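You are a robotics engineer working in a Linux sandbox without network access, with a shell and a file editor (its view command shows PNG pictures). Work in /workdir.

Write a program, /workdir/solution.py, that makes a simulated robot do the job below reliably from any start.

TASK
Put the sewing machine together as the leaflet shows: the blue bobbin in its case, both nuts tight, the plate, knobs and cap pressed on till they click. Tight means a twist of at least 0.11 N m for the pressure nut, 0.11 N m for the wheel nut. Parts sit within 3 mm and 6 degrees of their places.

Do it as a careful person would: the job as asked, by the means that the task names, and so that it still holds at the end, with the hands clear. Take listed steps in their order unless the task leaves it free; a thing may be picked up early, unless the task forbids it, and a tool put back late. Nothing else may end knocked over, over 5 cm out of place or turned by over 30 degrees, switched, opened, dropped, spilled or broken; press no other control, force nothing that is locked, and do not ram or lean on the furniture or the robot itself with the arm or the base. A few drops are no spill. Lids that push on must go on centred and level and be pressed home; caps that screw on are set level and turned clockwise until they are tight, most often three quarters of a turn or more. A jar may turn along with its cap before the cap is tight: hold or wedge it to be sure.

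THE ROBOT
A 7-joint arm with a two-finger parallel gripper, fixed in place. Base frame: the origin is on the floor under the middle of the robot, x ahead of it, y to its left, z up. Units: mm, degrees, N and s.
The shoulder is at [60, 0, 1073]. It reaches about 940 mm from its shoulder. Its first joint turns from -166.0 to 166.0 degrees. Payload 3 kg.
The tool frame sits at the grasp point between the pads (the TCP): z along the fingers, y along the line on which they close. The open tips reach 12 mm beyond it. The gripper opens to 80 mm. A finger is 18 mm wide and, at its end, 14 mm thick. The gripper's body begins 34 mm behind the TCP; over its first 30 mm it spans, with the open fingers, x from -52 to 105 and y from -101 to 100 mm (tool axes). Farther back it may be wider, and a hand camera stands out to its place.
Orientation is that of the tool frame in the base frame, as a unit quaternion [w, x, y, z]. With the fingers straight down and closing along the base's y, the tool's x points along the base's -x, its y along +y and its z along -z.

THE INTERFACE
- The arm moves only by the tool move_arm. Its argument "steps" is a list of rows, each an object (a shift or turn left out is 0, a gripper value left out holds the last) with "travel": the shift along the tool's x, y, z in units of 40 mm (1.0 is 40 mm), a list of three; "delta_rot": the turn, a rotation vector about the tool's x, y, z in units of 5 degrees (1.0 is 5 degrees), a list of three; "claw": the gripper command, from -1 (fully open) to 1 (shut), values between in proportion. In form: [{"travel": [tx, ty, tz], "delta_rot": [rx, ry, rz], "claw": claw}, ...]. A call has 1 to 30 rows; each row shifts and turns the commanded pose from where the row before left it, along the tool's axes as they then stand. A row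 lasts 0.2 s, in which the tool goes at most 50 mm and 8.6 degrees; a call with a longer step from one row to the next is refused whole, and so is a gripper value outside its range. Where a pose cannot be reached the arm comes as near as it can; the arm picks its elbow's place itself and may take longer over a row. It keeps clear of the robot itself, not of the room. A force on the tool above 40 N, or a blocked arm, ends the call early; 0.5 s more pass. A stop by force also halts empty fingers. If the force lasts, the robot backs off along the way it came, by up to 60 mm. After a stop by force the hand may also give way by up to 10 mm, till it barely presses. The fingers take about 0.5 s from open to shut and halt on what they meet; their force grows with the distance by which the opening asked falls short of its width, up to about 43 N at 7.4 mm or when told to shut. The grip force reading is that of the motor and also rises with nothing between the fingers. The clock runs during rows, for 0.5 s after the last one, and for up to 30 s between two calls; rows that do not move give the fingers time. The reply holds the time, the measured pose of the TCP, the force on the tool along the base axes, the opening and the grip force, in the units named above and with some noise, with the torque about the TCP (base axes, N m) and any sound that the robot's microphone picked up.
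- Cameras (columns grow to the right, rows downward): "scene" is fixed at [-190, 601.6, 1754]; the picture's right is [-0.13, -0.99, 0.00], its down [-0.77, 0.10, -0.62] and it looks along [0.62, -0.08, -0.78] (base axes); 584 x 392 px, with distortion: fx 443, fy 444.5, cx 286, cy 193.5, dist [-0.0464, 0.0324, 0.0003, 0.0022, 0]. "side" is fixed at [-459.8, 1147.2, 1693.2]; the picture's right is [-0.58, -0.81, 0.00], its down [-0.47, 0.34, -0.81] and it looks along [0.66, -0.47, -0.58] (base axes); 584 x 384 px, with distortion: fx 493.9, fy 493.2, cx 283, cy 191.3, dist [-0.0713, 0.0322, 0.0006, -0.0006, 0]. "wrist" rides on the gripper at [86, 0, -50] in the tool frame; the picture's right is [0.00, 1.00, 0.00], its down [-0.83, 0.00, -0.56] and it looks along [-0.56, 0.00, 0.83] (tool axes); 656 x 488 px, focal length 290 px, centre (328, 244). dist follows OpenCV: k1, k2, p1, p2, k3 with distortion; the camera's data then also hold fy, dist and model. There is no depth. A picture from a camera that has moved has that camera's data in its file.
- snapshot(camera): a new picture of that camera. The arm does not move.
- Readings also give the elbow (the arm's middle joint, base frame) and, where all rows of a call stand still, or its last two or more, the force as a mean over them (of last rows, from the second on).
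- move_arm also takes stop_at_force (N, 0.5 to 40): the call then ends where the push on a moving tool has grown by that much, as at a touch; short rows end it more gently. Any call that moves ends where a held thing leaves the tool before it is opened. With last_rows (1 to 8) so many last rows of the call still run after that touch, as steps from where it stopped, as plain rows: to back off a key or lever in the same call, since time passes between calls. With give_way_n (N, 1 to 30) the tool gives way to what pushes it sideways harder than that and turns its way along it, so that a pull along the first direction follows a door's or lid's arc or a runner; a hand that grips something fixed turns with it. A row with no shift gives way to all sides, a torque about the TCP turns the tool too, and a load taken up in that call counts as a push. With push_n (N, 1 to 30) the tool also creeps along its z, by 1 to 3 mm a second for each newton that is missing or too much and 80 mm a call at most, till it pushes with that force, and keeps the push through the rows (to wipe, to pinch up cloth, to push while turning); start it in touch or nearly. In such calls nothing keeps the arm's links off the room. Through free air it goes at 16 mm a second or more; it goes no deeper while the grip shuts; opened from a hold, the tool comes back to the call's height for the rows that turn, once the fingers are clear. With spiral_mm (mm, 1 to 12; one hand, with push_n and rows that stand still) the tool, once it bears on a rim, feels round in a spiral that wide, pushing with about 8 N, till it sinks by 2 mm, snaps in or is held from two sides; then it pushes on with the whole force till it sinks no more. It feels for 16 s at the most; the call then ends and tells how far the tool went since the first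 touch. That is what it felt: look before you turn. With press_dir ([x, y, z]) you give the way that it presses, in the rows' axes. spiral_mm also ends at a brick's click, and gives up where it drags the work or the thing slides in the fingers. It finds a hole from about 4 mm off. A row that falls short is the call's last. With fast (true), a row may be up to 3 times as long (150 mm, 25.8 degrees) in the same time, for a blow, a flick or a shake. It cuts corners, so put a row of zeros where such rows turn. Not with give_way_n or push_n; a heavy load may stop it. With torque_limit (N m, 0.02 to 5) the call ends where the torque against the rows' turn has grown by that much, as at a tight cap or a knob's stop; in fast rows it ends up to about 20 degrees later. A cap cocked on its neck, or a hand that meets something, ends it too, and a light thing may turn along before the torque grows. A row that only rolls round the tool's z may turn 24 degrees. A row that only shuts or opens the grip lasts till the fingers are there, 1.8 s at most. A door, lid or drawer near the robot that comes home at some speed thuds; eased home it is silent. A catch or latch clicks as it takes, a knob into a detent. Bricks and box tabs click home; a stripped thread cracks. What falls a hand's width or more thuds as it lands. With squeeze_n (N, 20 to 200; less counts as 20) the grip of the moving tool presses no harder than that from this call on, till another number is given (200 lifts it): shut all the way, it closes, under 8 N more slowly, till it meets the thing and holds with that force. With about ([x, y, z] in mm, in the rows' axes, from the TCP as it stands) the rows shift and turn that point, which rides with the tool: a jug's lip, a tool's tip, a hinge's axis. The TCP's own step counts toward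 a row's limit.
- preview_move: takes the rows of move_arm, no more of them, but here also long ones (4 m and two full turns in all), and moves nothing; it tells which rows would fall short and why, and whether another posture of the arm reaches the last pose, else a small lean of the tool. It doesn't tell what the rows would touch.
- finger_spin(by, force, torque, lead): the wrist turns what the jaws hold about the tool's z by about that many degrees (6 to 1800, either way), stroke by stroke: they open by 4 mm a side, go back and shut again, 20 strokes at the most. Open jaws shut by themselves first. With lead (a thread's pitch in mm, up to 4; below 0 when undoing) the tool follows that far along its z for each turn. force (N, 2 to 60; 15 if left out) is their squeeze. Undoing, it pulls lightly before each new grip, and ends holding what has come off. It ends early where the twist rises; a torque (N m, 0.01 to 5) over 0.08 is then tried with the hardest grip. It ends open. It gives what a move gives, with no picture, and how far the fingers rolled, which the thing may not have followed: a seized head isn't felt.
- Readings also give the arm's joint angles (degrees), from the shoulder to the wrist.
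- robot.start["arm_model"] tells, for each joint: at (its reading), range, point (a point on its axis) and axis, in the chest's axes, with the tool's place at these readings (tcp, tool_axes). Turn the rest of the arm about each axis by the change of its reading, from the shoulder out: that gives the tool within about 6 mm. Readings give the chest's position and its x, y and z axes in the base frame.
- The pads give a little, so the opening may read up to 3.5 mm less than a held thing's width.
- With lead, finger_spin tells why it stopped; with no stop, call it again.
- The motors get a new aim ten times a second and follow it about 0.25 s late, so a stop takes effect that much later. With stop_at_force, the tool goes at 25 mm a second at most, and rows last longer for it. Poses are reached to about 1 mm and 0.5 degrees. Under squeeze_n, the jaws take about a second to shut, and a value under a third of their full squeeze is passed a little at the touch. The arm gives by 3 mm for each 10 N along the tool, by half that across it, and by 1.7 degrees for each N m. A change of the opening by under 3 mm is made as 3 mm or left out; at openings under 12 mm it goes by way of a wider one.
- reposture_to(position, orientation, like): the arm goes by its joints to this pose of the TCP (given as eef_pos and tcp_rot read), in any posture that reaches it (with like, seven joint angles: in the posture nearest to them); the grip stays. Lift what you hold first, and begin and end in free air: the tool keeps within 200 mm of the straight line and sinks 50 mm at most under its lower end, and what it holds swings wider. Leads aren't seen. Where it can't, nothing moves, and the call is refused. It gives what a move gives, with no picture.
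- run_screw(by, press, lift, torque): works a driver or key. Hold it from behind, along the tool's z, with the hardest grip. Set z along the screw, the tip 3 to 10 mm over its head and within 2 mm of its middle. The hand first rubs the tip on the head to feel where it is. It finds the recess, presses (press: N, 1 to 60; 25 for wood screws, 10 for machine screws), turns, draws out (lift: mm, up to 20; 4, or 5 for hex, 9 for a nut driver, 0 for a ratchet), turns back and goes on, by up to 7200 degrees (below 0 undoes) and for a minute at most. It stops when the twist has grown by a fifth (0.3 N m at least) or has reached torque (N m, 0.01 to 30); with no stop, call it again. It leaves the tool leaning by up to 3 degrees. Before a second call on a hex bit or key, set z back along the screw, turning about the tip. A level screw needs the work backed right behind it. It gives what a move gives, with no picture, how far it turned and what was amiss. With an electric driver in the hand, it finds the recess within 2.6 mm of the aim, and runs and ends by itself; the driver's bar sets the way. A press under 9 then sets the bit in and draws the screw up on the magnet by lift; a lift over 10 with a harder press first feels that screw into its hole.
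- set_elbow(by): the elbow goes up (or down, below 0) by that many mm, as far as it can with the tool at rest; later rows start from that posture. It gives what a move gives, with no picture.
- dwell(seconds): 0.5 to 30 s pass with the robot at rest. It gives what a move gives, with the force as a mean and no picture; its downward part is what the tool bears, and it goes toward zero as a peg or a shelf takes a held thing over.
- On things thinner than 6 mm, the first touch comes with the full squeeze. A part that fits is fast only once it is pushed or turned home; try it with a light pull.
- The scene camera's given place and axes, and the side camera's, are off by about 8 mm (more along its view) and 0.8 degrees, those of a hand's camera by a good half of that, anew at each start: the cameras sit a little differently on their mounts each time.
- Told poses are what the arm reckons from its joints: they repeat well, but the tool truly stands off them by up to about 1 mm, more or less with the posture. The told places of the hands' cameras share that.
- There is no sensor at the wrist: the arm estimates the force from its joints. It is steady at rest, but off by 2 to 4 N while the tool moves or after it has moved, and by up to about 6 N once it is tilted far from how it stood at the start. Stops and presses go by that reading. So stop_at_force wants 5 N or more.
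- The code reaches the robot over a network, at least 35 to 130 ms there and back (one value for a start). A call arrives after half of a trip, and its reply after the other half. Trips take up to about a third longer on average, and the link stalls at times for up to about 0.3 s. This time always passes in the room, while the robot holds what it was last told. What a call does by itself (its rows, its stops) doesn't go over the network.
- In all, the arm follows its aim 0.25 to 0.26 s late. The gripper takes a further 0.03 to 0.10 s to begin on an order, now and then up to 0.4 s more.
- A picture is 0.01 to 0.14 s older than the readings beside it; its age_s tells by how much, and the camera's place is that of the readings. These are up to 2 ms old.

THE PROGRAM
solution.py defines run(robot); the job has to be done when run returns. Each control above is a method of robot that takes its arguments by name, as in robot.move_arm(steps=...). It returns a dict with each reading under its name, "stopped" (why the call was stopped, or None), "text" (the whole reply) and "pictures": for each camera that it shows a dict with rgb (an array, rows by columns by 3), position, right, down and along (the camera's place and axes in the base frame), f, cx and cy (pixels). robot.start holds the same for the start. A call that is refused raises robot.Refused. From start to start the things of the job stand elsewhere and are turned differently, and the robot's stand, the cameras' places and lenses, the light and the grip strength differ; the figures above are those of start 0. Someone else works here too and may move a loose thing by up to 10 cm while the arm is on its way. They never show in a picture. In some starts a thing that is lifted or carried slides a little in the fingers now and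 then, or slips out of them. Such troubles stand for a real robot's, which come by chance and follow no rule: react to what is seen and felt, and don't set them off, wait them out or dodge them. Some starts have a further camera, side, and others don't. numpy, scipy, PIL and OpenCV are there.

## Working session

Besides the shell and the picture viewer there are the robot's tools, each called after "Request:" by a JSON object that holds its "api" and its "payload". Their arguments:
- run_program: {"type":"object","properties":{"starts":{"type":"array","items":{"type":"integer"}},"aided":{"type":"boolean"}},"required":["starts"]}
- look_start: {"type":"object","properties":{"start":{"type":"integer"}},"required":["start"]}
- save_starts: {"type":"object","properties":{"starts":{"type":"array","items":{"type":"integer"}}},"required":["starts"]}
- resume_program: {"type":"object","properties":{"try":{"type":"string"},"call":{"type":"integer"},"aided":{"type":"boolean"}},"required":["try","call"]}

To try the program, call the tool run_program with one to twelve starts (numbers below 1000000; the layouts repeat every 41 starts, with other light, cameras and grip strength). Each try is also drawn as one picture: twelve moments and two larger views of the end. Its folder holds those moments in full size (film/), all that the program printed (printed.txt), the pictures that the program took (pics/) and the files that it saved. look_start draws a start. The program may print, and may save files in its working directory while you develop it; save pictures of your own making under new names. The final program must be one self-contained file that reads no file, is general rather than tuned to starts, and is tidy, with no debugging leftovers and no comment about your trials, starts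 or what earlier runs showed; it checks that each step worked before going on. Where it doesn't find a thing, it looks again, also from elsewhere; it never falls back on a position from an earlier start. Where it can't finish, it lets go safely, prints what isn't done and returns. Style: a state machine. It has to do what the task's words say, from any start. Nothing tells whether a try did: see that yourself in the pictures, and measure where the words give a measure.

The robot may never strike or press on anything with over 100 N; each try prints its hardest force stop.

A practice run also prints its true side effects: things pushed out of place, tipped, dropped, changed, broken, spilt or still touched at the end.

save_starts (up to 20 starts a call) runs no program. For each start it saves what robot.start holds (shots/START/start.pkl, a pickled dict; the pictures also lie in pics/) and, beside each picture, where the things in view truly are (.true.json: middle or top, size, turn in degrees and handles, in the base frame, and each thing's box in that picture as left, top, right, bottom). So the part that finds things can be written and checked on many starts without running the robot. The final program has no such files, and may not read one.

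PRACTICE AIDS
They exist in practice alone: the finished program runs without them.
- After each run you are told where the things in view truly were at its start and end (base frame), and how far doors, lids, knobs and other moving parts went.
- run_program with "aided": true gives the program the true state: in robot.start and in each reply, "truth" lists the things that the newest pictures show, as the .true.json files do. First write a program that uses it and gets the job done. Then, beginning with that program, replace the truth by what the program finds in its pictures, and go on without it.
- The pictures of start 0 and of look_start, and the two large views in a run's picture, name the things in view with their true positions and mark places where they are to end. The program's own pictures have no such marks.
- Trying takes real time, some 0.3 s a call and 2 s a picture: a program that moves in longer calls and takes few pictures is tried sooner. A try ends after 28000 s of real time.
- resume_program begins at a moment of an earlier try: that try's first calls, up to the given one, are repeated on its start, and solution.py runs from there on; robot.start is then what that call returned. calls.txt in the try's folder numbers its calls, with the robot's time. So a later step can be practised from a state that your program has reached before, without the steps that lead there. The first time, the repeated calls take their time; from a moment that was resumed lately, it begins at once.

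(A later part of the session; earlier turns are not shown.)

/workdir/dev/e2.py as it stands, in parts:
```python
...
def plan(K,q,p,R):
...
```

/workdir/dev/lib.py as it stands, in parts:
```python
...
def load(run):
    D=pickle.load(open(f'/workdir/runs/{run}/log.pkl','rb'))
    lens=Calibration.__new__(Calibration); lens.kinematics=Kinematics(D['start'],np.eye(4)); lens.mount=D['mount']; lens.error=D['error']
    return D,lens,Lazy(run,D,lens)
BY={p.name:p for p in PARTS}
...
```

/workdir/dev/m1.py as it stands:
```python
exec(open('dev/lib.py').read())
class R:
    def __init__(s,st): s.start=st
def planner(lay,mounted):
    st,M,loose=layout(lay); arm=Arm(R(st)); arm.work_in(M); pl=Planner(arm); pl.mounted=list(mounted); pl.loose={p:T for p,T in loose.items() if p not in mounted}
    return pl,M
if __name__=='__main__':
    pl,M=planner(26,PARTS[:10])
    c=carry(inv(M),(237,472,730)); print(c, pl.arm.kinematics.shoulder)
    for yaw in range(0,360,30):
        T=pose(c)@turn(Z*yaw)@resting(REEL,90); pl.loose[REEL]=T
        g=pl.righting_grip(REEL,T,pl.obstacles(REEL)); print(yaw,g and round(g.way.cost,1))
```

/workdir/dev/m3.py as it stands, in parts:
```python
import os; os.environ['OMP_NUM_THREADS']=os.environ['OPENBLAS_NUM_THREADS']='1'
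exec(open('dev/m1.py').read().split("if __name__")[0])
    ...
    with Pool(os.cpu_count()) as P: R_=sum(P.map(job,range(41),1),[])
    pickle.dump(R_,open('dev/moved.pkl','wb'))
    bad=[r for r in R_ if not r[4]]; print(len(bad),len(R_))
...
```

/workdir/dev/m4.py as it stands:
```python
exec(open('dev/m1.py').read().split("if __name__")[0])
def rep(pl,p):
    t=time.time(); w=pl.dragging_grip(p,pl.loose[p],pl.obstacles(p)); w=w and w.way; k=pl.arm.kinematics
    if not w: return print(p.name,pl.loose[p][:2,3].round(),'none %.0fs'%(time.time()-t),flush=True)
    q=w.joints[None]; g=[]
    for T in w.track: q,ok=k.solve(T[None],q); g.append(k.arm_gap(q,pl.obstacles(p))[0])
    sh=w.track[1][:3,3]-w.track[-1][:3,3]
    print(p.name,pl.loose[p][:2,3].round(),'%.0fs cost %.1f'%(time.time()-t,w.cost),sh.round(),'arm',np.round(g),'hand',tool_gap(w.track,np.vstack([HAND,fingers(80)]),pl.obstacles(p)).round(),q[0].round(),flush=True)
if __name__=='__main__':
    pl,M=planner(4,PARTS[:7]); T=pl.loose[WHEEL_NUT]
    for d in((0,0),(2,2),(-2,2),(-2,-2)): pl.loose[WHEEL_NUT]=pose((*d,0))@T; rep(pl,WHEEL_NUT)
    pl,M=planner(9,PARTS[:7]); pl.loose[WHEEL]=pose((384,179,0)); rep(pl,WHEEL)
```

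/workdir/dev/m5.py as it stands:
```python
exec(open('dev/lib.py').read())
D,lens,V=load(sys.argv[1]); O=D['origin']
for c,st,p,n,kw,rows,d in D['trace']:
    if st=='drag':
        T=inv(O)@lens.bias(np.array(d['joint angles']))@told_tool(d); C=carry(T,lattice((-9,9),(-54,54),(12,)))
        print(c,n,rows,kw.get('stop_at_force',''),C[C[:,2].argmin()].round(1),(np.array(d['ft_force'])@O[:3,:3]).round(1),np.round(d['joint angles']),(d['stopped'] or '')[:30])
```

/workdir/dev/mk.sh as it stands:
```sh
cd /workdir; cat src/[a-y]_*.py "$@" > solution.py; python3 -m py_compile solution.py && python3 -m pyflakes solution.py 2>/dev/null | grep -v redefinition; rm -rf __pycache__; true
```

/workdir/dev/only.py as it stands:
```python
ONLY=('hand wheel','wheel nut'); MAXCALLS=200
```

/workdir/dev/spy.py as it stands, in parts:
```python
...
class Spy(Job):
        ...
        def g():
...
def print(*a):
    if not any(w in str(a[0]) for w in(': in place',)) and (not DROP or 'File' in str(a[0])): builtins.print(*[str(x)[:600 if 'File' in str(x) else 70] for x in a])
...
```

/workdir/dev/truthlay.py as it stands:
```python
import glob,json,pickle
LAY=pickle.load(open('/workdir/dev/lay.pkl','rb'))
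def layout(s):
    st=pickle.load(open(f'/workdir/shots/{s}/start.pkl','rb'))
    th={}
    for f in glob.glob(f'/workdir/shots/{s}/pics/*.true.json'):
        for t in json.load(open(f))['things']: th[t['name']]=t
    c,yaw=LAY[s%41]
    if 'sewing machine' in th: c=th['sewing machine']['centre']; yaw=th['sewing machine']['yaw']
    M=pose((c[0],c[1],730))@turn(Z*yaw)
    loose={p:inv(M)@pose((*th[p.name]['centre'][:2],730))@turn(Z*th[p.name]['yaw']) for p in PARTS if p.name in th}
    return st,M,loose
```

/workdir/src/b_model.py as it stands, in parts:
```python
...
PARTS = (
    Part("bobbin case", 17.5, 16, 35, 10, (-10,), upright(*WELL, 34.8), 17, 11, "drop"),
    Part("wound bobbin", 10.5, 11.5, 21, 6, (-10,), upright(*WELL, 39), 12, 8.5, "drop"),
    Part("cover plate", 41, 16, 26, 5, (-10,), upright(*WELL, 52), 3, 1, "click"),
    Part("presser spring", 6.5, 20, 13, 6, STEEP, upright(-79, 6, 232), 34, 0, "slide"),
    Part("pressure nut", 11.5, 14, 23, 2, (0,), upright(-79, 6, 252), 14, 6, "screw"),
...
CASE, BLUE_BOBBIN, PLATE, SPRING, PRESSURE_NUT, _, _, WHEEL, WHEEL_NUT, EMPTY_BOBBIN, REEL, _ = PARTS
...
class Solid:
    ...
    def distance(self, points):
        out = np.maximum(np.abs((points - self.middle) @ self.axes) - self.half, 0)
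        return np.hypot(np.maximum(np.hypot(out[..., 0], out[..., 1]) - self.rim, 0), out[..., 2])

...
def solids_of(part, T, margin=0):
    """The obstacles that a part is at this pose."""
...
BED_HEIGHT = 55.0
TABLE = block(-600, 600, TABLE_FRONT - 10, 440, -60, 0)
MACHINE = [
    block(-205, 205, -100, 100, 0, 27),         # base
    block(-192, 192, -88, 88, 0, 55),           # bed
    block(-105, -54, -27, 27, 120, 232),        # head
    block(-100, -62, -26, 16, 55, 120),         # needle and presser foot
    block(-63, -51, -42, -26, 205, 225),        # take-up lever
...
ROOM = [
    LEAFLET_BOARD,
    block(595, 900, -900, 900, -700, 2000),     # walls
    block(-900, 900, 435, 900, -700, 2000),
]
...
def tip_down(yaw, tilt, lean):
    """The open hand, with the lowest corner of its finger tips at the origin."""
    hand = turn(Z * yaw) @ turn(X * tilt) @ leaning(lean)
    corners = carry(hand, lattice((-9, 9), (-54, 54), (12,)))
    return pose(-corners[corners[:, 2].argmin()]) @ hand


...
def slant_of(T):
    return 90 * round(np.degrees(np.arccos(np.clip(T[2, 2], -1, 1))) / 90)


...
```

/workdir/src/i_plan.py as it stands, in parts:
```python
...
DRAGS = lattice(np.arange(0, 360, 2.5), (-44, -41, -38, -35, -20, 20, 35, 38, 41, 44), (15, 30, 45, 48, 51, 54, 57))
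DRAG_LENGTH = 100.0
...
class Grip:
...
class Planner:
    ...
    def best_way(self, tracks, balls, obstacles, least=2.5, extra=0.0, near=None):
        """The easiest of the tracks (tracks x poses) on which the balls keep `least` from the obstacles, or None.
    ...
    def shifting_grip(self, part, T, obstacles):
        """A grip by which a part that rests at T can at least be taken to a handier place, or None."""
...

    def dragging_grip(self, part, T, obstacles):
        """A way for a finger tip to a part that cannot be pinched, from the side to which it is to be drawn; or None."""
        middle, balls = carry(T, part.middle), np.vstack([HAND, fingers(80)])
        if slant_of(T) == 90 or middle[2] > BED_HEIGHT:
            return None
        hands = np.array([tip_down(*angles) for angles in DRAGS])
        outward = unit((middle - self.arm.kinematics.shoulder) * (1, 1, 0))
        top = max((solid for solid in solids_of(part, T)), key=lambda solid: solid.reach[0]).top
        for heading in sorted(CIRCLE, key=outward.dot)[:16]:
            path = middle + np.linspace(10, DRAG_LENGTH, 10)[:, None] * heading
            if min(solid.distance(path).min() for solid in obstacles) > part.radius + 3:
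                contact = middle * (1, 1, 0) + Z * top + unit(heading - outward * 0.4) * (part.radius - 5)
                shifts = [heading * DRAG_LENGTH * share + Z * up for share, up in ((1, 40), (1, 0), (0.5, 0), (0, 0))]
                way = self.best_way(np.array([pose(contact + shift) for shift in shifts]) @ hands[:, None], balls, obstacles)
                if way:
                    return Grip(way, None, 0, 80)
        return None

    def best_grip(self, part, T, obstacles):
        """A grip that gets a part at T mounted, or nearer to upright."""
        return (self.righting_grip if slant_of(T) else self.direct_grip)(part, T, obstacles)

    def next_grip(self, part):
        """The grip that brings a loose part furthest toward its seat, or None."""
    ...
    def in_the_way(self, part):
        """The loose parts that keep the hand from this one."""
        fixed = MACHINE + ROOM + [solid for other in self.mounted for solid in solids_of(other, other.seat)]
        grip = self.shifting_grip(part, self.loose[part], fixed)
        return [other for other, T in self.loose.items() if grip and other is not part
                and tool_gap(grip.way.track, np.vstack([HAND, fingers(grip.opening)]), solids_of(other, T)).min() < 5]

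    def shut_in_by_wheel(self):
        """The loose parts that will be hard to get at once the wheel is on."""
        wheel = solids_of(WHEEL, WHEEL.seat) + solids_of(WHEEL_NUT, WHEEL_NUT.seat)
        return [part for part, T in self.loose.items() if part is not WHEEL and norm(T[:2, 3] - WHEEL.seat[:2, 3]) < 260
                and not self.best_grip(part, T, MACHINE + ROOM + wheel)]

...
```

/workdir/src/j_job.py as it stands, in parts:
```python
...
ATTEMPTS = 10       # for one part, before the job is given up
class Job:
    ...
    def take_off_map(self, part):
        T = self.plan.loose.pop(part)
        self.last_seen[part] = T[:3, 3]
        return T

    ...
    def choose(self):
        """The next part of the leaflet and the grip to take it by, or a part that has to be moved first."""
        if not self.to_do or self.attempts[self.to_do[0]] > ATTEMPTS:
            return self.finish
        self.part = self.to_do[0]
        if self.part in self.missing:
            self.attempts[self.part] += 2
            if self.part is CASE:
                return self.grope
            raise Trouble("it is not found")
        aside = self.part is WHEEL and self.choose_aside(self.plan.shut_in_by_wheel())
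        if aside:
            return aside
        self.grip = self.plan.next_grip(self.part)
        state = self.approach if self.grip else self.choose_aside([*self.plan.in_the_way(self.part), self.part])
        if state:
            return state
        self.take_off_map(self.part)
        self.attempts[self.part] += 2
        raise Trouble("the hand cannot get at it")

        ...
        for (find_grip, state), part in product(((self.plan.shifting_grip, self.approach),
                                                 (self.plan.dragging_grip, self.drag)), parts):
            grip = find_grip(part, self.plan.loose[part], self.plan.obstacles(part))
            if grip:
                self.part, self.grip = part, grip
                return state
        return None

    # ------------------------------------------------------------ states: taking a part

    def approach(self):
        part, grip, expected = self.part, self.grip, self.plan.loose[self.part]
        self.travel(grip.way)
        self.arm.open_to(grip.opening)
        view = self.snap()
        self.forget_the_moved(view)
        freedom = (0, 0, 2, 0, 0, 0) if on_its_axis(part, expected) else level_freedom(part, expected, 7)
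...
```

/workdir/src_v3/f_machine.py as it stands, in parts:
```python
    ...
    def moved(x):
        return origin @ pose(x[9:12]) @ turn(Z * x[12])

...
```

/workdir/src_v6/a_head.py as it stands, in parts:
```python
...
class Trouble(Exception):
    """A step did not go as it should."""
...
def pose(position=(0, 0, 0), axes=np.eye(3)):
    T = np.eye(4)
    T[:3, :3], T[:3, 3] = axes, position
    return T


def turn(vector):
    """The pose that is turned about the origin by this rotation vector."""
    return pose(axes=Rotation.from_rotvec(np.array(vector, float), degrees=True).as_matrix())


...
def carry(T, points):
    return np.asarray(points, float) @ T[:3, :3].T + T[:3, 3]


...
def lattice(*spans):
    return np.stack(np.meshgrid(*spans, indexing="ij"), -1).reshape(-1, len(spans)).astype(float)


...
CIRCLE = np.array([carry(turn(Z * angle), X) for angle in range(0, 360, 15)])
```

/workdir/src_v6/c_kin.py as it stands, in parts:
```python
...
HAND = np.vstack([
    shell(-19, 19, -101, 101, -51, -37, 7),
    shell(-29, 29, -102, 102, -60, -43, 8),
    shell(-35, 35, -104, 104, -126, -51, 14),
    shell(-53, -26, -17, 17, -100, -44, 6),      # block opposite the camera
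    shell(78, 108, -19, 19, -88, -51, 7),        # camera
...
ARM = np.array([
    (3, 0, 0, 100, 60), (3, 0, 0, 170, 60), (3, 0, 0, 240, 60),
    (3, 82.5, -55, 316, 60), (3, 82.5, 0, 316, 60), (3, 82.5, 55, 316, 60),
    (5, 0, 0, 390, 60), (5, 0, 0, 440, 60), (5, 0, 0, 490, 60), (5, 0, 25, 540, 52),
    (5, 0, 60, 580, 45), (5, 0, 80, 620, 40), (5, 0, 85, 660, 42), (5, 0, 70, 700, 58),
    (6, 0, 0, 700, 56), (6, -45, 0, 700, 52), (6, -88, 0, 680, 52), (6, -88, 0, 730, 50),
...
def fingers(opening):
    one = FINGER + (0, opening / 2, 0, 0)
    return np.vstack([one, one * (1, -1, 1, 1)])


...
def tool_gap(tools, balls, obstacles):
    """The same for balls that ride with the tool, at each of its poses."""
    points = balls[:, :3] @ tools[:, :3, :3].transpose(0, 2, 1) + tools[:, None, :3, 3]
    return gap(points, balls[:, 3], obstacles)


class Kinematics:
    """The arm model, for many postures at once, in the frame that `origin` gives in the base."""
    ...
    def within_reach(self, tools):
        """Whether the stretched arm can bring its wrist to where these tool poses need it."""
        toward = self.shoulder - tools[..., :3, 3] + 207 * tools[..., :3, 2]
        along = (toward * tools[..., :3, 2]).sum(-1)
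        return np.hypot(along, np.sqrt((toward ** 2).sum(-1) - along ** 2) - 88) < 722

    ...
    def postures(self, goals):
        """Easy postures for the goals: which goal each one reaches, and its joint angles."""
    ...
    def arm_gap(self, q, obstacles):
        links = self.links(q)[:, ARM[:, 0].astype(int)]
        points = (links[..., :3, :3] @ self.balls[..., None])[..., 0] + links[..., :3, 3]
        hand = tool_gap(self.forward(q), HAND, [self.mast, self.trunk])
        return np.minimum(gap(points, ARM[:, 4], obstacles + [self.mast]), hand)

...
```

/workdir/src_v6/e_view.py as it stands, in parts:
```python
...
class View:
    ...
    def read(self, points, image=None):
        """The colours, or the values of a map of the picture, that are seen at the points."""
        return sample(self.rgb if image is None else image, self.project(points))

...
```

```bash
cd /workdir; cat > dev/m7.py <<'E'
exec(open('/workdir/dev/lib.py').read())
D,lens,V=load('045_start4'); k=Kinematics(D['start'],D['origin'])
obs=MACHINE+ROOM; balls=np.vstack([HAND,fingers(80)])
ang=lattice(np.arange(115,150,2.5),np.arange(29,50,3),np.arange(42,64,3)); H=np.array([tip_down(*a) for a in ang])
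for a in(4,6,7.5):
  for b in (0,-25,-50,-75):
    G=pose(np.add((178,150,17.),carry(turn(Z*b),X)*a))@H; i=np.flatnonzero(k.within_reach(G))
    room=np.minimum(tool_gap(G[i],balls,obs),tool_gap(G[i],HAND,[TABLE])); m=room>0; i,room=i[m],room[m]
    idx,q=k.postures(G[i]); g=k.arm_gap(q,obs+[TABLE]); j=np.argmax(np.minimum(g-9.5,room[idx]))
    links=k.links(q[j][None])[:,ARM[:,0].astype(int)]; P=((links[...,:3,:3]@k.balls[...,None])[...,0]+links[...,:3,3])[0]
    Dm=np.array([s.distance(P)-ARM[:,4] for s in obs]); o,bl=np.unravel_index(Dm.argmin(),Dm.shape)
    W=carry(G[i[idx[j]]],balls[:,:3]); Dh=np.array([s.distance(W)-balls[:,3] for s in obs+[TABLE]]); Dh[-1,len(HAND):]=99; o2,b2=np.unravel_index(Dh.argmin(),Dh.shape)
    print(a,b,'good',((g>12)&(room[idx]>2.5)).sum(),'arm %.1f hand %.1f'%(g[j],room[idx[j]]),ang[i[idx[j]]],q[j].round(),'armlim',o,ARM[bl],'handlim',o2,balls[b2])
E
python3 dev/m7.py
```

```text
4 0 good 0 arm 16.7 hand 2.4 [130.  41.  54.] [ 13.  85.  10.  32.  55.  79. 112.] armlim 9 [  5.   0.  70. 700.  58.] handlim 1 [-47.   0. -50.   6.]
4 -25 good 0 arm 17.4 hand 2.1 [130.  41.  54.] [ 13.  83.   9.  35.  56.  79. 111.] armlim 9 [  5.   0.  70. 700.  58.] handlim 1 [-47.   0. -50.   6.]
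4 -50 good 0 arm 11.1 hand 3.9 [130.  38.  48.] [ 15.  86.   8.  28.  50.  81. 113.] armlim 9 [  6.   0.   0. 700.  56.] handlim 7 [-21. -94. -51.   8.]
4 -75 good 0 arm 14.9 hand 2.3 [130.  41.  51.] [ 13.  87.  12.  28.  50.  82. 115.] armlim 9 [  5.   0.  70. 700.  58.] handlim 1 [-47.   0. -50.   6.]
6 0 good 6 arm 13.3 hand 4.1 [130.  38.  51.] [ 15.  84.   7.  33.  54.  79. 111.] armlim 9 [  6.   0.   0. 700.  56.] handlim 1 [-47. -11. -50.   6.]
6 -25 good 9 arm 18.6 hand 3.4 [130.  41.  54.] [ 13.  83.   9.  35.  56.  79. 111.] armlim 9 [  5.   0.  70. 700.  58.] handlim 18 [-21.  94. -51.   8.]
6 -50 good 4 arm 13.5 hand 4.9 [127.5  41.   48. ] [ 17.  86.  -1.  29.  61.  83. 115.] armlim 9 [  6.   0.   0. 700.  56.] handlim 1 [-47.   0. -50.   6.]
6 -75 good 6 arm 18.7 hand 3.4 [132.5  41.   54. ] [ 15.  87.   4.  28.  59.  84. 112.] armlim 9 [  5.   0.  70. 700.  58.] handlim 18 [-21.  94. -51.   8.]
7.5 0 good 15 arm 16.2 hand 5.0 [127.5  41.   51. ] [ 21.  87. -16.  28.  78.  85. 113.] armlim 9 [  6.   0.   0. 700.  56.] handlim 1 [-47.   0. -50.   6.]
7.5 -25 good 12 arm 14.5 hand 4.4 [127.5  41.   51. ] [ 22.  83. -16.  35.  79.  84. 110.] armlim 9 [  6.   0.   0. 700.  56.] handlim 1 [-47.   0. -50.   6.]
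7.5 -50 good 12 arm 17.3 hand 5.6 [130.  41.  51.] [ 13.  87.  12.  28.  50.  82. 115.] armlim 9 [  5.   0.  70. 700.  58.] handlim 18 [-21.  94. -51.   8.]
7.5 -75 good 5 arm 12.8 hand 4.2 [125.  44.  48.] [ 21.  83. -13.  34.  75.  85. 115.] armlim 9 [  6.   0.   0. 700.  56.] handlim 1 [-47.   0. -50.   6.]
```

```bash
cd /workdir; python3 - <<'E'
p='src/i_plan.py'; s=open(p).read()
a=s.index("    def dragging_grip"); b=s.index("    def best_grip")
s=s[:a]+'''    def dragging_grip(self, part, T, obstacles):
        """A way for one finger tip onto a standing part, from the side to which it is to be drawn; or None."""
        if slant_of(T) or T[2, 3] > BED_HEIGHT / 2:
            return None
        body, balls = solids_of(part, T)[0], np.vstack([HAND, fingers(80)])
        ahead = body.rim + body.half[:2].min() - max(body.half[2], 5)    # any further, and it would tip
        hands = np.array([tip_down(*angles) for angles in DRAGS])
        for heading in sorted(CIRCLE, key=(body.middle - self.arm.kinematics.shoulder).dot)[:16]:
            path = body.middle + np.linspace(10, DRAG_LENGTH, 10)[:, None] * heading
            if min(solid.distance(path).min() for solid in obstacles) > part.radius + 3:
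                places = [T[:3, 3] + heading * (ahead + DRAG_LENGTH * share) + Z * (body.top + up)
                          for share, up in ((1, 40), (1, 0), (0.5, 0), (0, 0))]
                way = self.best_way(np.array([pose(place) for place in places]) @ hands[:, None], balls, obstacles)
                if way:
                    return Grip(way, None, 0, 80)
        return None

'''+s[b:]
import re
s=re.sub(r"DRAGS = .*","DRAGS = lattice(np.arange(0, 360, 2.5), (-44, -41, -38, -20, 20, 38, 41, 44), (15, 30, 45, 48, 51, 54, 57))",s)
open(p,'w').write(s)
E
sed -i 's/for d in((0,0),(2,2),(-2,2),(-2,-2))/for d in((0,0),(-1,-1),(1,-1),(1,1),(-1,1),(-2,0),(0,2))/' dev/m4.py; timeout 570 python3 dev/m4.py 2>&1 | cut -c1-200
```

```text
wheel nut [178. 150.] 4s cost 11.7 [ 87. -50.   0.] arm [60. 60. 52. 15.] hand [17. 34. 22.  4.] [ 15.  81.   6.  39.  58.  78. 111.]
wheel nut [177. 149.] 4s cost 10.6 [ 87. -50.   0.] arm [60. 60. 57. 20.] hand [18. 35. 21.  4.] [ 15.  81.   4.  39.  61.  79. 109.]
wheel nut [179. 149.] 4s cost 10.7 [ 87. -50.   0.] arm [60. 60. 53. 16.] hand [18. 35. 22.  5.] [ 15.  80.   6.  39.  58.  78. 111.]
wheel nut [179. 151.] 4s cost 11.3 [ 87. -50.   0.] arm [60. 60. 50. 15.] hand [17. 32. 22.  4.] [ 12.  82.  13.  38.  48.  76. 110.]
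wheel nut [177. 151.] 4s cost 12.7 [ 87. -50.   0.] arm [60. 60. 51. 14.] hand [17. 34. 22.  3.] [ 15.  81.   5.  38.  58.  78. 111.]
wheel nut [176. 150.] 4s cost 11.1 [ 87. -50.   0.] arm [60. 60. 55. 19.] hand [18. 34. 21.  3.] [ 14.  81.   6.  39.  59.  79. 109.]
wheel nut [178. 152.] none 9s
hand wheel [384. 179.] 2s cost 2.1 [-26. -97.   0.] arm [60. 51. 60. 46.] hand [33. 40. 49. 60.] [-25.  82.  11.  42.  70.  31. 100.]
```

```bash
cd /workdir; python3 - <<'E'
p='src/j_job.py'; s=open(p).read()
a=s.index("        aside = self.part is WHEEL"); b=s.index("    # ------------------------------------------------------------ states: taking a part")
s=s[:a]+'''        shut_in = self.plan.shut_in_by_wheel() if self.part is WHEEL else []
        if self.choose_aside(shut_in, self.plan.shifting_grip):
            return self.approach
        if self.choose_aside(shut_in, self.plan.dragging_grip):
            return self.drag
        self.grip = self.plan.next_grip(self.part)
        if self.grip or self.choose_aside(self.plan.in_the_way(self.part), self.plan.shifting_grip):
            return self.approach
        if self.choose_aside([self.part], self.plan.dragging_grip):
            return self.drag
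        self.take_off_map(self.part)
        self.attempts[self.part] += 2
        raise Trouble("the hand cannot get at it")

    def choose_aside(self, parts, find_grip):
        """Choose the first of the parts for which there is a grip of this kind, to move it to a better place."""
        for part in parts:
            T, obstacles = self.plan.loose[part], self.plan.obstacles(part)
            grip = self.attempts[part] < ATTEMPTS / 2 and find_grip(part, T, obstacles)
            if grip:
                self.part, self.grip = part, grip
                return True
        return False

'''+s[b:]
open(p,'w').write(s)
E
sh dev/mk.sh dev/spy.py dev/only.py; sed -i 's/MAXCALLS=200/MAXCALLS=150/' dev/only.py
cat > dev/m8.py <<'E'
import os; os.environ['OMP_NUM_THREADS']=os.environ['OPENBLAS_NUM_THREADS']='1'
exec(open('dev/m1.py').read().split("if __name__")[0])
from multiprocessing import Pool
def job(lay):
    pl,M=planner(lay,PARTS[:7]); o=[]
    for p in pl.shut_in_by_wheel():
        a=(p,pl.loose[p],pl.obstacles(p)); o.append((lay,p.name,'shift' if pl.shifting_grip(*a) else 'DRAG' if pl.dragging_grip(*a) else 'NONE'))
    return o
def job2(r):
    p=BY[r[1]]; pl,M=planner(r[0],PARTS[:min(PARTS.index(p),7)]); T=pose((*r[2],0)); pl.loose[p]=T; g=pl.dragging_grip(p,T,pl.obstacles(p))
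    return (r[0],r[1],round(r[3]),g and (g.way.track[1]-g.way.track[-1])[:2,3].round().tolist())
if __name__=='__main__':
    with Pool(2) as P:
        print(sum(P.map(job,range(41),1),[]))
        print(P.map(job2,[r for r in pickle.load(open('dev/moved.pkl','rb')) if not r[4]],1))
E
timeout 570 python3 dev/m8.py
```

```text
[(4, 'wheel nut', 'DRAG')]
[(1, 'reel cap', 871, [-26.0, -97.0]), (1, 'reel cap', 812, [26.0, -97.0]), (3, 'wound bobbin', 920, None), (3, 'wound bobbin', 918, None), (3, 'wound bobbin', 909, [0.0, -100.0]), (3, 'wound bobbin', 913, None), (4, 'wheel nut', 860, None), (4, 'wheel nut', 784, None), (4, 'wheel nut', 807, None), (4, 'wheel nut', 874, [26.0, -97.0]), (5, 'hand wheel', 927, [-26.0, -97.0]), (5, 'hand wheel', 908, [26.0, -97.0]), (9, 'hand wheel', 910, [-50.0, -87.0]), (9, 'hand wheel', 970, None), (9, 'empty bobbin', 904, [50.0, -87.0]), (9, 'empty bobbin', 904, [50.0, -87.0]), (10, 'hand wheel', 906, [-50.0, -87.0]), (10, 'hand wheel', 975, None), (15, 'hand wheel', 916, [-50.0, -87.0]), (17, 'wound bobbin', 854, None), (17, 'wound bobbin', 906, [0.0, -100.0]), (34, 'hand wheel', 864, [-0.0, -100.0]), (37, 'wheel nut', 826, [-0.0, -100.0]), (37, 'wheel nut', 891, [-50.0, -87.0])]
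```

Request:
{"api": "run_program", "payload": {"starts": [4,45], "aided": true}}

```text
start 4: the program ran to its end; ended at 428 s after 201 calls; force stops 0; side effects: none; picture: runs/047_start4/film.png
truly, at the start (base frame, mm): bobbin case middle [361.0, 628.0, 738.0], turned -174.0 degrees; wound bobbin middle [318.0, 764.0, 736.0], turned -93.0 degrees; presser spring middle [318.0, 361.0, 740.0], turned -171.0 degrees; hand wheel middle [798.0, 69.0, 748.0], turned 139.0 degrees; thread reel middle [452.0, 225.0, 752.0], turned -82.0 degrees; empty bobbin middle [234.0, 390.0, 736.0], turned -113.0 degrees; cover plate middle [179.0, 601.0, 738.0], turned 44.0 degrees; pressure nut middle [228.0, 521.0, 737.0], turned -88.0 degrees; tension knob middle [525.0, 146.0, 740.0], turned -56.0 degrees; stitch knob middle [413.0, 318.0, 741.0], turned 11.0 degrees; wheel nut middle [776.0, 390.0, 738.0], turned 99.0 degrees; reel cap middle [671.0, 180.0, 737.0], turned 51.0 degrees
truly, at the end (base frame, mm): bobbin case middle [361.0, 628.0, 738.0], turned -174.0 degrees; wound bobbin middle [318.0, 764.0, 736.0], turned -93.0 degrees; presser spring middle [318.0, 361.0, 740.0], turned -171.0 degrees; hand wheel middle [672.0, 283.0, 930.0], turned -135.0 degrees; thread reel middle [452.0, 225.0, 752.0], turned -82.0 degrees; empty bobbin middle [234.0, 390.0, 736.0], turned -113.0 degrees; cover plate middle [179.0, 601.0, 738.0], turned 44.0 degrees; pressure nut middle [228.0, 521.0, 737.0], turned -88.0 degrees; tension knob middle [525.0, 146.0, 740.0], turned -56.0 degrees; stitch knob middle [413.0, 318.0, 741.0], turned 11.0 degrees; wheel nut middle [607.0, 102.0, 738.0], turned 144.0 degrees; reel cap middle [671.0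, 180.0, 737.0], turned 51.0 degrees; sewing machine middle [544.0, 410.0, 872.0], turned -45.0 degrees
hand wheel: it is no longer where it was
s, **options))
                     ~~~~~~~~~~~~~~~~~~~^^^^^^^^^^^^^^^^^^^^^^^
  File "solution.py", line 2128, in f
    if s.spy.calls>MAXCALLS: raise KeyError('call cap')
                             ^^^^^^^^^^^^^^^^^^^^^^^^^^
KeyError: 'call cap'

rss 344 cpu 153

start 45: the program ran to its end; ended at 371 s after 201 calls; force stops 0; side effects: sewing stop is still touched; picture: runs/047_start45/film.png
truly, at the start (base frame, mm): bobbin case middle [361.0, 628.0, 738.0], turned -174.0 degrees; wound bobbin middle [318.0, 764.0, 736.0], turned -93.0 degrees; presser spring middle [318.0, 361.0, 740.0], turned -171.0 degrees; hand wheel middle [798.0, 69.0, 748.0], turned 139.0 degrees; thread reel middle [452.0, 225.0, 752.0], turned -82.0 degrees; empty bobbin middle [234.0, 390.0, 736.0], turned -113.0 degrees; cover plate middle [179.0, 601.0, 738.0], turned 44.0 degrees; pressure nut middle [228.0, 521.0, 737.0], turned -88.0 degrees; tension knob middle [525.0, 146.0, 740.0], turned -56.0 degrees; stitch knob middle [413.0, 318.0, 741.0], turned 11.0 degrees; wheel nut middle [776.0, 390.0, 738.0], turned 99.0 degrees; reel cap middle [672.0, 180.0, 737.0], turned 51.0 degrees; sewing machine middle [544.0, 410.0, 872.0], turned -45.0 degrees
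truly, at the end (base frame, mm): bobbin case middle [361.0, 628.0, 738.0], turned -174.0 degrees; wound bobbin middle [318.0, 764.0, 736.0], turned -93.0 degrees; presser spring middle [318.0, 361.0, 740.0], turned -171.0 degrees; hand wheel middle [672.0, 283.0, 930.0], turned -136.0 degrees; thread reel middle [452.0, 225.0, 752.0], turned -82.0 degrees; empty bobbin middle [234.0, 390.0, 736.0], turned -113.0 degrees; cover plate middle [179.0, 601.0, 738.0], turned 44.0 degrees; pressure nut middle [228.0, 521.0, 737.0], turned -88.0 degrees; tension knob middle [525.0, 146.0, 740.0], turned -56.0 degrees; stitch knob middle [413.0, 318.0, 741.0], turned 11.0 degrees; wheel nut middle [695.0, 259.0, 930.0], turned -135.0 degrees; reel cap middle [672.0, 180.0, 737.0], turned 51.0 degrees; sewing machine middle [544.0, 410.0, 872.0], turned -45.0 degrees
s, **options))
                     ~~~~~~~~~~~~~~~~~~~^^^^^^^^^^^^^^^^^^^^^^^
  File "solution.py", line 2128, in f
    if s.spy.calls>MAXCALLS: raise KeyError('call cap')
                             ^^^^^^^^^^^^^^^^^^^^^^^^^^
KeyError: 'call cap'

rss 330 cpu 88
```

```bash
cd /workdir; for r in 047_start4 047_start45; do grep -v suspect runs/$r/spy.txt | cut -c1-150 | head -32; python3 dev/m5.py $r | cut -c1-120 | grep -v reposture; done
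```

```text
#32 survey  [545.3  408.89 730.22] found 12 [-0.    0.   -0.03  0.02 -0.03  0.01  0.01]
   !moved wheel nut [176. 150.   8.] -> [265. 100.   8.] tilt 0 in search
      EXAMINED wheel nut 3 v r15 0.48 [265.  99.   8.] 0 true [265. 100.   8.] 0
#64 search wheel nut took 49 missing []
#64 choose wheel nut lean 45 ASIDE 0 cost 2.5
#76 grasp wheel nut w31.0 g31.5
#84 set_down wheel nut 
   !moved wheel nut [265. 100.   8.] -> [ 261. -173.    8.] tilt 0 in search
      EXAMINED wheel nut 3 v r6 0.12 [-219.  -79.   16.] 90 true [ 261. -173.    8.] 0
      EXAMINED wheel nut 3 v r18 0.09 [-370. -118.   16.] 90 true [ 261. -173.    8.] 0
      EXAMINED wheel nut 3 v r15 0.51 [ 260. -174.    8.] 0 true [ 261. -173.    8.] 0
#132 search wheel nut took 86 missing []
#132 choose hand wheel lean 30 direct cost 1.1
   !moved hand wheel [419. -61.  18.] -> [345. -30.  18.] tilt 0 in approach
   TROUBLE approach it is no longer where it was 277.0 (0.07, array([ 1.9, -3.8,  0. ]), 26)
#136 back_off hand wheel 
      EXAMINED hand wheel 3 v r48 0.63 [345. -30.  18.] 0 true [345. -30.  18.] 0
#161 search hand wheel took 62 missing []
#161 choose hand wheel lean 30 direct cost 1.2
#170 grasp hand wheel w33.8 g31.3
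   hold hand wheel t8 est [-0.  0.  0.] 0.0 true [ 0.11 -0.19 -0.72] 89
#178 insert hand wheel h-0.1 F[-6.2  -5.38  5.8 ] off[ 0. -0.]
#191 verify hand wheel [-0.94 -0.34 -0.24] 0.63 2v true [-0.22 -0.66 -0.7 ] 90
#191 choose wheel nut lean 30 direct cost 1.4
#201 grasp wheel nut w45.8 g0.3
33 move_arm 1  [  76.2 -115.2  263.7] [-1.3  0.8 -0.3] [ 28.   3.   9. 123.  -2.  62.  -7.] 
38 move_arm 23  [183.4 146.6  25.3] [-2.  -0.4  0.9] [ 16.  79.   2.  40.  61.  79. 111.] 
39 move_arm 7 8.0 [184.3 147.2  16.2] [-1.4 -0.4  8. ] [ 16.  81.   3.  38.  61.  79. 111.] 
40 move_arm 26  [271.8  96.8  16.4] [-1.9  0.5  5.8] [  8.  88.   2.  25.  58.  88. 112.] 
41 move_arm 5  [270.4  94.9  57.3] [-1.7  0.3 -0.8] [  9.  75.  -1.  42.  61.  87. 108.] 
#33 survey  [544.97 409.28 730.01] found 12 [ 0.   -0.02 -0.04  0.06 -0.02 -0.01  0.03]
   !moved wheel nut [177. 150.   8.] -> [260. 101.   8.] tilt 0 in search
      EXAMINED wheel nut 3 v r15 0.49 [260. 101.   8.] 0 true [260. 101.   8.] 0
#63 search wheel nut took 46 missing []
#63 choose wheel nut lean 45 ASIDE 0 cost 4.3
#74 grasp wheel nut w31.1 g30.7
#83 set_down wheel nut 
   !moved wheel nut [260. 101.   8.] -> [ 260. -173.    8.] tilt 0 in search
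      EXAMINED wheel nut 3 v r15 0.49 [ 260. -174.    8.] 0 true [ 260. -173.    8.] 0
#108 search wheel nut took 44 missing []
#108 choose hand wheel lean 30 direct cost 1.1
#117 grasp hand wheel w33.3 g31.1
   hold hand wheel t10 est [-0.  0.  0.] 0.0 true [ 1.85 -0.1  -0.21] 88
   #129 insert move_arm  stopped in row 3: it sank and bears again, or is held from two sides; the commanded pose is now the measured o {'the tool wen
#130 insert hand wheel h0.5 F[-5.2   2.05  1.49] off[0.37 1.01]
#143 verify hand wheel [-1.1 -0.1  0. ] 0.62 2v true [-0.01 -0.74 -0.19] 90
#143 choose wheel nut lean 30 direct cost 1.4
#154 grasp wheel nut w31.4 g31.6
   hold wheel nut t7 est [-0.  0.  0.] 0.0 true [-0.44  1.22 -0.11] 90
#163 insert wheel nut h7.5 F[-0.8   4.38  1.99] off[0. 0.]
#201 stroke wheel nut 
34 move_arm 1  [ -37.8 -118.5  274.5] [ 3.  -0.6 -2.7] [ 44.   2.  -6. 123.  -1.  63.  -7.] 
39 move_arm 23  [183.5 146.1  24.6] [ 1.5 -2.9 -0.7] [ 16.  79.   2.  40.  61.  79. 111.] 
40 move_arm 8 8.0 [184.5 147.3  16.7] [ 0.4 -3.5  0.9] [ 16.  81.   2.  38.  61.  79. 111.] stopped in row 8: the force 
41 move_arm 3 8.0 [184.9 147.5  16.7] [-0.1 -5.   3.1] [ 16.  81.   2.  38.  61.  79. 110.] stopped in row 3: the force 
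42 move_arm 26  [270.5  95.4  16.8] [ 1.3 -2.   1.6] [  8.  85.   2.  30.  58.  87. 110.] 
43 move_arm 5  [270.9  95.6  57.2] [ 0.1 -2.4  0.1] [  8.  75.   2.  42.  58.  86. 109.] 
```

```bash
cd /workdir; cat dev/drop.py; cat > dev/drop.py <<'E'
DROP={p.name:1 for p in PARTS}; MAXCALLS=2600
E
rm -rf src_v7; cp -r src src_v7; sh dev/mk.sh dev/spy.py dev/drop.py; awk 'length>120{print FILENAME": "FNR}' src/*; grep -l SKIP runs/*/spy.txt | tr '\n' ' '; grep -h SKIP runs/0[23]*/spy.txt | cut -c1-80 | tr -s ' ' | tr '\n' ';'
```

```text
DROP={p.name:1 for p in PARTS}
runs/026_start12/spy.txt runs/026_start29/spy.txt runs/039_start1/spy.txt runs/039_start3/spy.txt runs/039_start5/spy.txt runs/039_start6/spy.txt runs/039_start7/spy.txt runs/039_start9/spy.txt  SKIP bobbin case [-136.16 -133.38 17.9 ] 90; SKIP wound bobbin [-153.1 -11.76 40.9 ] 180; SKIP stitch knob [ 174.27 -120.03 18.9 ] 90; SKIP tension knob [ -1.11 -173.72 13.9 ] 90; SKIP hand wheel [276.83 -6.21 17.9 ] 180; SKIP reel cap [ 65.29 -435.37 -677.1 ] 0; SKIP bobbin case [-280.65 -129.4 7.77] 0; SKIP presser spring [-129.45 -38.68 64.77] 0; SKIP pressure nut [-176.7 -131.38 11.77] 90; SKIP tension knob [ 112.68 -256.14 -716.23] 90; SKIP hand wheel [284.85 9.97 17.77] 180; SKIP wheel nut [ 231.27 -108.9 7.77] 180; SKIP empty bobbin [-105.31 -113.6 9.77] 90; SKIP reel cap [224.85 -70.02 6.77] 0; SKIP bobbin case [-145.67 -11.01 52.05] 132; SKIP wound bobbin [-161.23 -6.77 55.05] 47; SKIP bobbin case [-155.22 -12.08 51.41] 44; SKIP wound bobbin [-264.86 101.73 5.41] 0; SKIP cover plate [-160.87 -19.15 72.41] 17; SKIP bobbin case [-149.5 -11.84 50.62] 142; SKIP wound bobbin [-173.54 -16.1 57.62] 0; SKIP cover plate [-159.39 -30.23 69.62] 14; SKIP bobbin case [-144.16 -11.05 51.51] 90; SKIP wound bobbin [-157.6 -6.12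 44.51] 90; SKIP bobbin case [-155.88 -10.36 52.87] 59; SKIP wound bobbin [-169.32 -26.62 61.87] 76; SKIP bobbin case [-154.42 -2.81 52.82] 56; SKIP wound bobbin [-166.41 -27.82 57.82] 0;
```

Request:
{"api": "run_program", "payload": {"starts": [14,22,27,33], "aided": true}}

```text
start 14: the program ran to its end; ended at 4877 s after 2602 calls; force stops 1, the hardest at 40 N; side effects: sewing stop is still touched; picture: runs/048_start14/film.png
truly, at the start (base frame, mm): bobbin case middle [381.0, 391.0, 738.0], turned -60.0 degrees; wound bobbin middle [410.0, 636.0, 736.0], turned -92.0 degrees; presser spring middle [425.0, 294.0, 740.0], turned -150.0 degrees; hand wheel middle [850.0, 123.0, 748.0], turned 87.0 degrees; thread reel middle [707.0, 34.0, 752.0], turned -24.0 degrees; empty bobbin middle [337.0, 432.0, 736.0], turned -3.0 degrees; cover plate middle [271.0, 674.0, 738.0], turned 120.0 degrees; pressure nut middle [498.0, 227.0, 737.0], turned -148.0 degrees; tension knob middle [342.0, 591.0, 740.0], turned 28.0 degrees; stitch knob middle [582.0, 226.0, 741.0], turned 26.0 degrees; wheel nut middle [645.0, 162.0, 738.0], turned 41.0 degrees; reel cap middle [628.0, 106.0, 737.0], turned -138.0 degrees; sewing machine middle [615.0, 410.0, 872.0], turned -45.0 degrees
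truly, at the end (base frame, mm): bobbin case middle [499.0, 511.0, 773.0], turned 89.0 degrees; wound bobbin middle [496.0, 508.0, 787.0], turned -117.0 degrees; presser spring middle [565.0, 470.0, 972.0], turned -150.0 degrees; hand wheel middle [743.0, 283.0, 930.0], turned 45.0 degrees; thread reel middle [707.0, 34.0, 752.0], turned -24.0 degrees; empty bobbin middle [337.0, 432.0, 736.0], turned -3.0 degrees; cover plate middle [247.0, 524.0, 738.0], turned -16.0 degrees; pressure nut middle [564.0, 470.0, 989.0], turned -174.0 degrees; tension knob middle [548.0, 515.0, 799.0], turned -122.0 degrees; stitch knob middle [663.0, 295.0, 855.0], turned -45.0 degrees; wheel nut middle [765.0, 260.0, 930.0], turned 45.0 degrees; reel cap middle [628.0, 106.0, 737.0], turned -138.0 degrees; sewing machine middle [615.0, 410.0, 872.0], turned -45.0 degrees
s, **options))
                     ~~~~~~~~~~~~~~~~~~~^^^^^^^^^^^^^^^^^^^^^^^
  File "solution.py", line 2128, in f
    if s.spy.calls>MAXCALLS: raise KeyError('call cap')
                             ^^^^^^^^^^^^^^^^^^^^^^^^^^
KeyError: 'call cap'

rss 380 cpu 866
skipped ['bobbin case', 'wound bobbin', 'cover plate', 'tension knob']

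start 22: the program ran to its end; ended at 4531 s after 2250 calls; force stops 0; side effects: none; picture: runs/048_start22/film.png
truly, at the start (base frame, mm): bobbin case middle [101.0, 634.0, 738.0], turned 105.0 degrees; wound bobbin middle [228.0, 486.0, 736.0], turned 86.0 degrees; presser spring middle [317.0, 379.0, 740.0], turned 100.0 degrees; hand wheel middle [786.0, 291.0, 748.0], turned 44.0 degrees; thread reel middle [502.0, 317.0, 752.0], turned -150.0 degrees; empty bobbin middle [203.0, 811.0, 736.0], turned 126.0 degrees; cover plate middle [260.0, 704.0, 738.0], turned -21.0 degrees; pressure nut middle [182.0, 618.0, 737.0], turned 120.0 degrees; tension knob middle [291.0, 418.0, 740.0], turned -82.0 degrees; stitch knob middle [269.0, 543.0, 741.0], turned 30.0 degrees; wheel nut middle [359.0, 434.0, 738.0], turned -79.0 degrees; reel cap middle [446.0, 251.0, 737.0], turned 105.0 degrees
truly, at the end (base frame, mm): bobbin case middle [393.0, 616.0, 773.0], turned 73.0 degrees; wound bobbin middle [393.0, 615.0, 775.0], turned 44.0 degrees; presser spring middle [459.0, 575.0, 972.0], turned 140.0 degrees; hand wheel middle [667.0, 358.0, 777.0], turned 27.0 degrees; thread reel middle [526.0, 499.0, 980.0], turned -92.0 degrees; empty bobbin middle [775.0, 841.0, 741.0], turned 135.0 degrees; cover plate middle [392.0, 616.0, 790.0], turned -45.0 degrees; pressure nut middle [458.0, 576.0, 989.0], turned 102.0 degrees; tension knob middle [429.0, 543.0, 895.0], turned -45.0 degrees; stitch knob middle [557.0, 402.0, 855.0], turned 135.0 degrees; wheel nut middle [999.0, 478.0, 746.0], turned 48.0 degrees; reel cap middle [527.0, 499.0, 1010.0], turned 120.0 degrees; sewing machine middle [509.0, 516.0, 872.0], turned -45.0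 degrees
rss 399 cpu 1240
skipped ['hand wheel', 'wheel nut', 'empty bobbin']

start 27: the program ran to its end; ended at 3757 s after 2021 calls; force stops 0; side effects: none; picture: runs/048_start27/film.png
truly, at the start (base frame, mm): bobbin case middle [83.0, 648.0, 738.0], turned -155.0 degrees; wound bobbin middle [267.0, 353.0, 736.0], turned 88.0 degrees; presser spring middle [581.0, 267.0, 740.0], turned 134.0 degrees; hand wheel middle [775.0, 374.0, 748.0], turned 51.0 degrees; thread reel middle [451.0, 162.0, 752.0], turned -127.0 degrees; empty bobbin middle [183.0, 664.0, 736.0], turned -43.0 degrees; cover plate middle [257.0, 766.0, 738.0], turned -45.0 degrees; pressure nut middle [208.0, 543.0, 737.0], turned -94.0 degrees; tension knob middle [260.0, 481.0, 740.0], turned 26.0 degrees; stitch knob middle [542.0, 150.0, 741.0], turned -49.0 degrees; wheel nut middle [524.0, 221.0, 738.0], turned -135.0 degrees; reel cap middle [328.0, 304.0, 737.0], turned -102.0 degrees
truly, at the end (base frame, mm): bobbin case middle [322.0, 615.0, 773.0], turned 111.0 degrees; wound bobbin middle [322.0, 615.0, 775.0], turned 44.0 degrees; presser spring middle [589.0, 270.0, 740.0], turned 134.0 degrees; hand wheel middle [775.0, 374.0, 748.0], turned 51.0 degrees; thread reel middle [451.0, 162.0, 752.0], turned -127.0 degrees; empty bobbin middle [183.0, 674.0, 736.0], turned -46.0 degrees; cover plate middle [534.0, 136.0, 760.0], turned -37.0 degrees; pressure nut middle [210.0, 546.0, 737.0], turned -93.0 degrees; tension knob middle [260.0, 481.0, 740.0], turned 26.0 degrees; stitch knob middle [523.0, 125.0, 741.0], turned -62.0 degrees; wheel nut middle [524.0, 221.0, 738.0], turned -135.0 degrees; reel cap middle [328.0, 304.0,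 737.0], turned -102.0 degrees; sewing machine middle [438.0, 516.0, 872.0], turned -45.0 degrees; leaflet middle [382.0, 934.0, 863.0], turned -32.0 degrees
rss 395 cpu 864
skipped ['cover plate', 'presser spring', 'pressure nut']

start 33: the program ran to its end; ended at 3466 s after 2180 calls; force stops 0; side effects: sewing nut on the floor; sewing reel on the floor; picture: runs/048_start33/film.png
truly, at the start (base frame, mm): bobbin case middle [275.0, 530.0, 738.0], turned 35.0 degrees; wound bobbin middle [330.0, 308.0, 736.0], turned 3.0 degrees; presser spring middle [433.0, 191.0, 740.0], turned -171.0 degrees; hand wheel middle [769.0, 153.0, 748.0], turned 114.0 degrees; thread reel middle [551.0, 35.0, 752.0], turned -104.0 degrees; empty bobbin middle [330.0, 641.0, 736.0], turned 90.0 degrees; cover plate middle [213.0, 575.0, 738.0], turned -37.0 degrees; pressure nut middle [211.0, 441.0, 737.0], turned -43.0 degrees; tension knob middle [191.0, 339.0, 740.0], turned -23.0 degrees; stitch knob middle [478.0, 121.0, 741.0], turned -139.0 degrees; wheel nut middle [613.0, 56.0, 738.0], turned 43.0 degrees; reel cap middle [660.0, 13.0, 737.0], turned -172.0 degrees; sewing machine middle [509.0, 375.0, 872.0], turned -45.0 degrees
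truly, at the end (base frame, mm): bobbin case middle [393.0, 475.0, 773.0], turned 17.0 degrees; wound bobbin middle [393.0, 474.0, 775.0], turned -74.0 degrees; presser spring middle [458.0, 434.0, 972.0], turned 176.0 degrees; hand wheel middle [636.0, 248.0, 930.0], turned 45.0 degrees; thread reel middle [315.0, -27.0, 16.0], turned 119.0 degrees; empty bobbin middle [593.0, 292.0, 976.0], turned 83.0 degrees; cover plate middle [291.0, 595.0, 738.0], turned 165.0 degrees; pressure nut middle [-718.0, -295.0, 12.0], turned -180.0 degrees; tension knob middle [429.0, 402.0, 895.0], turned 135.0 degrees; stitch knob middle [557.0, 260.0, 855.0], turned -45.0 degrees; wheel nut middle [655.0, 228.0, 930.0], turned 45.0 degrees; reel cap middle [527.0, 357.0, 1010.0], turned -167.0 degrees; sewing machine middle [509.0, 375.0, 872.0], turned -45.0 degrees
rss 357 cpu 618
skipped ['cover plate', 'pressure nut', 'thread reel']
```

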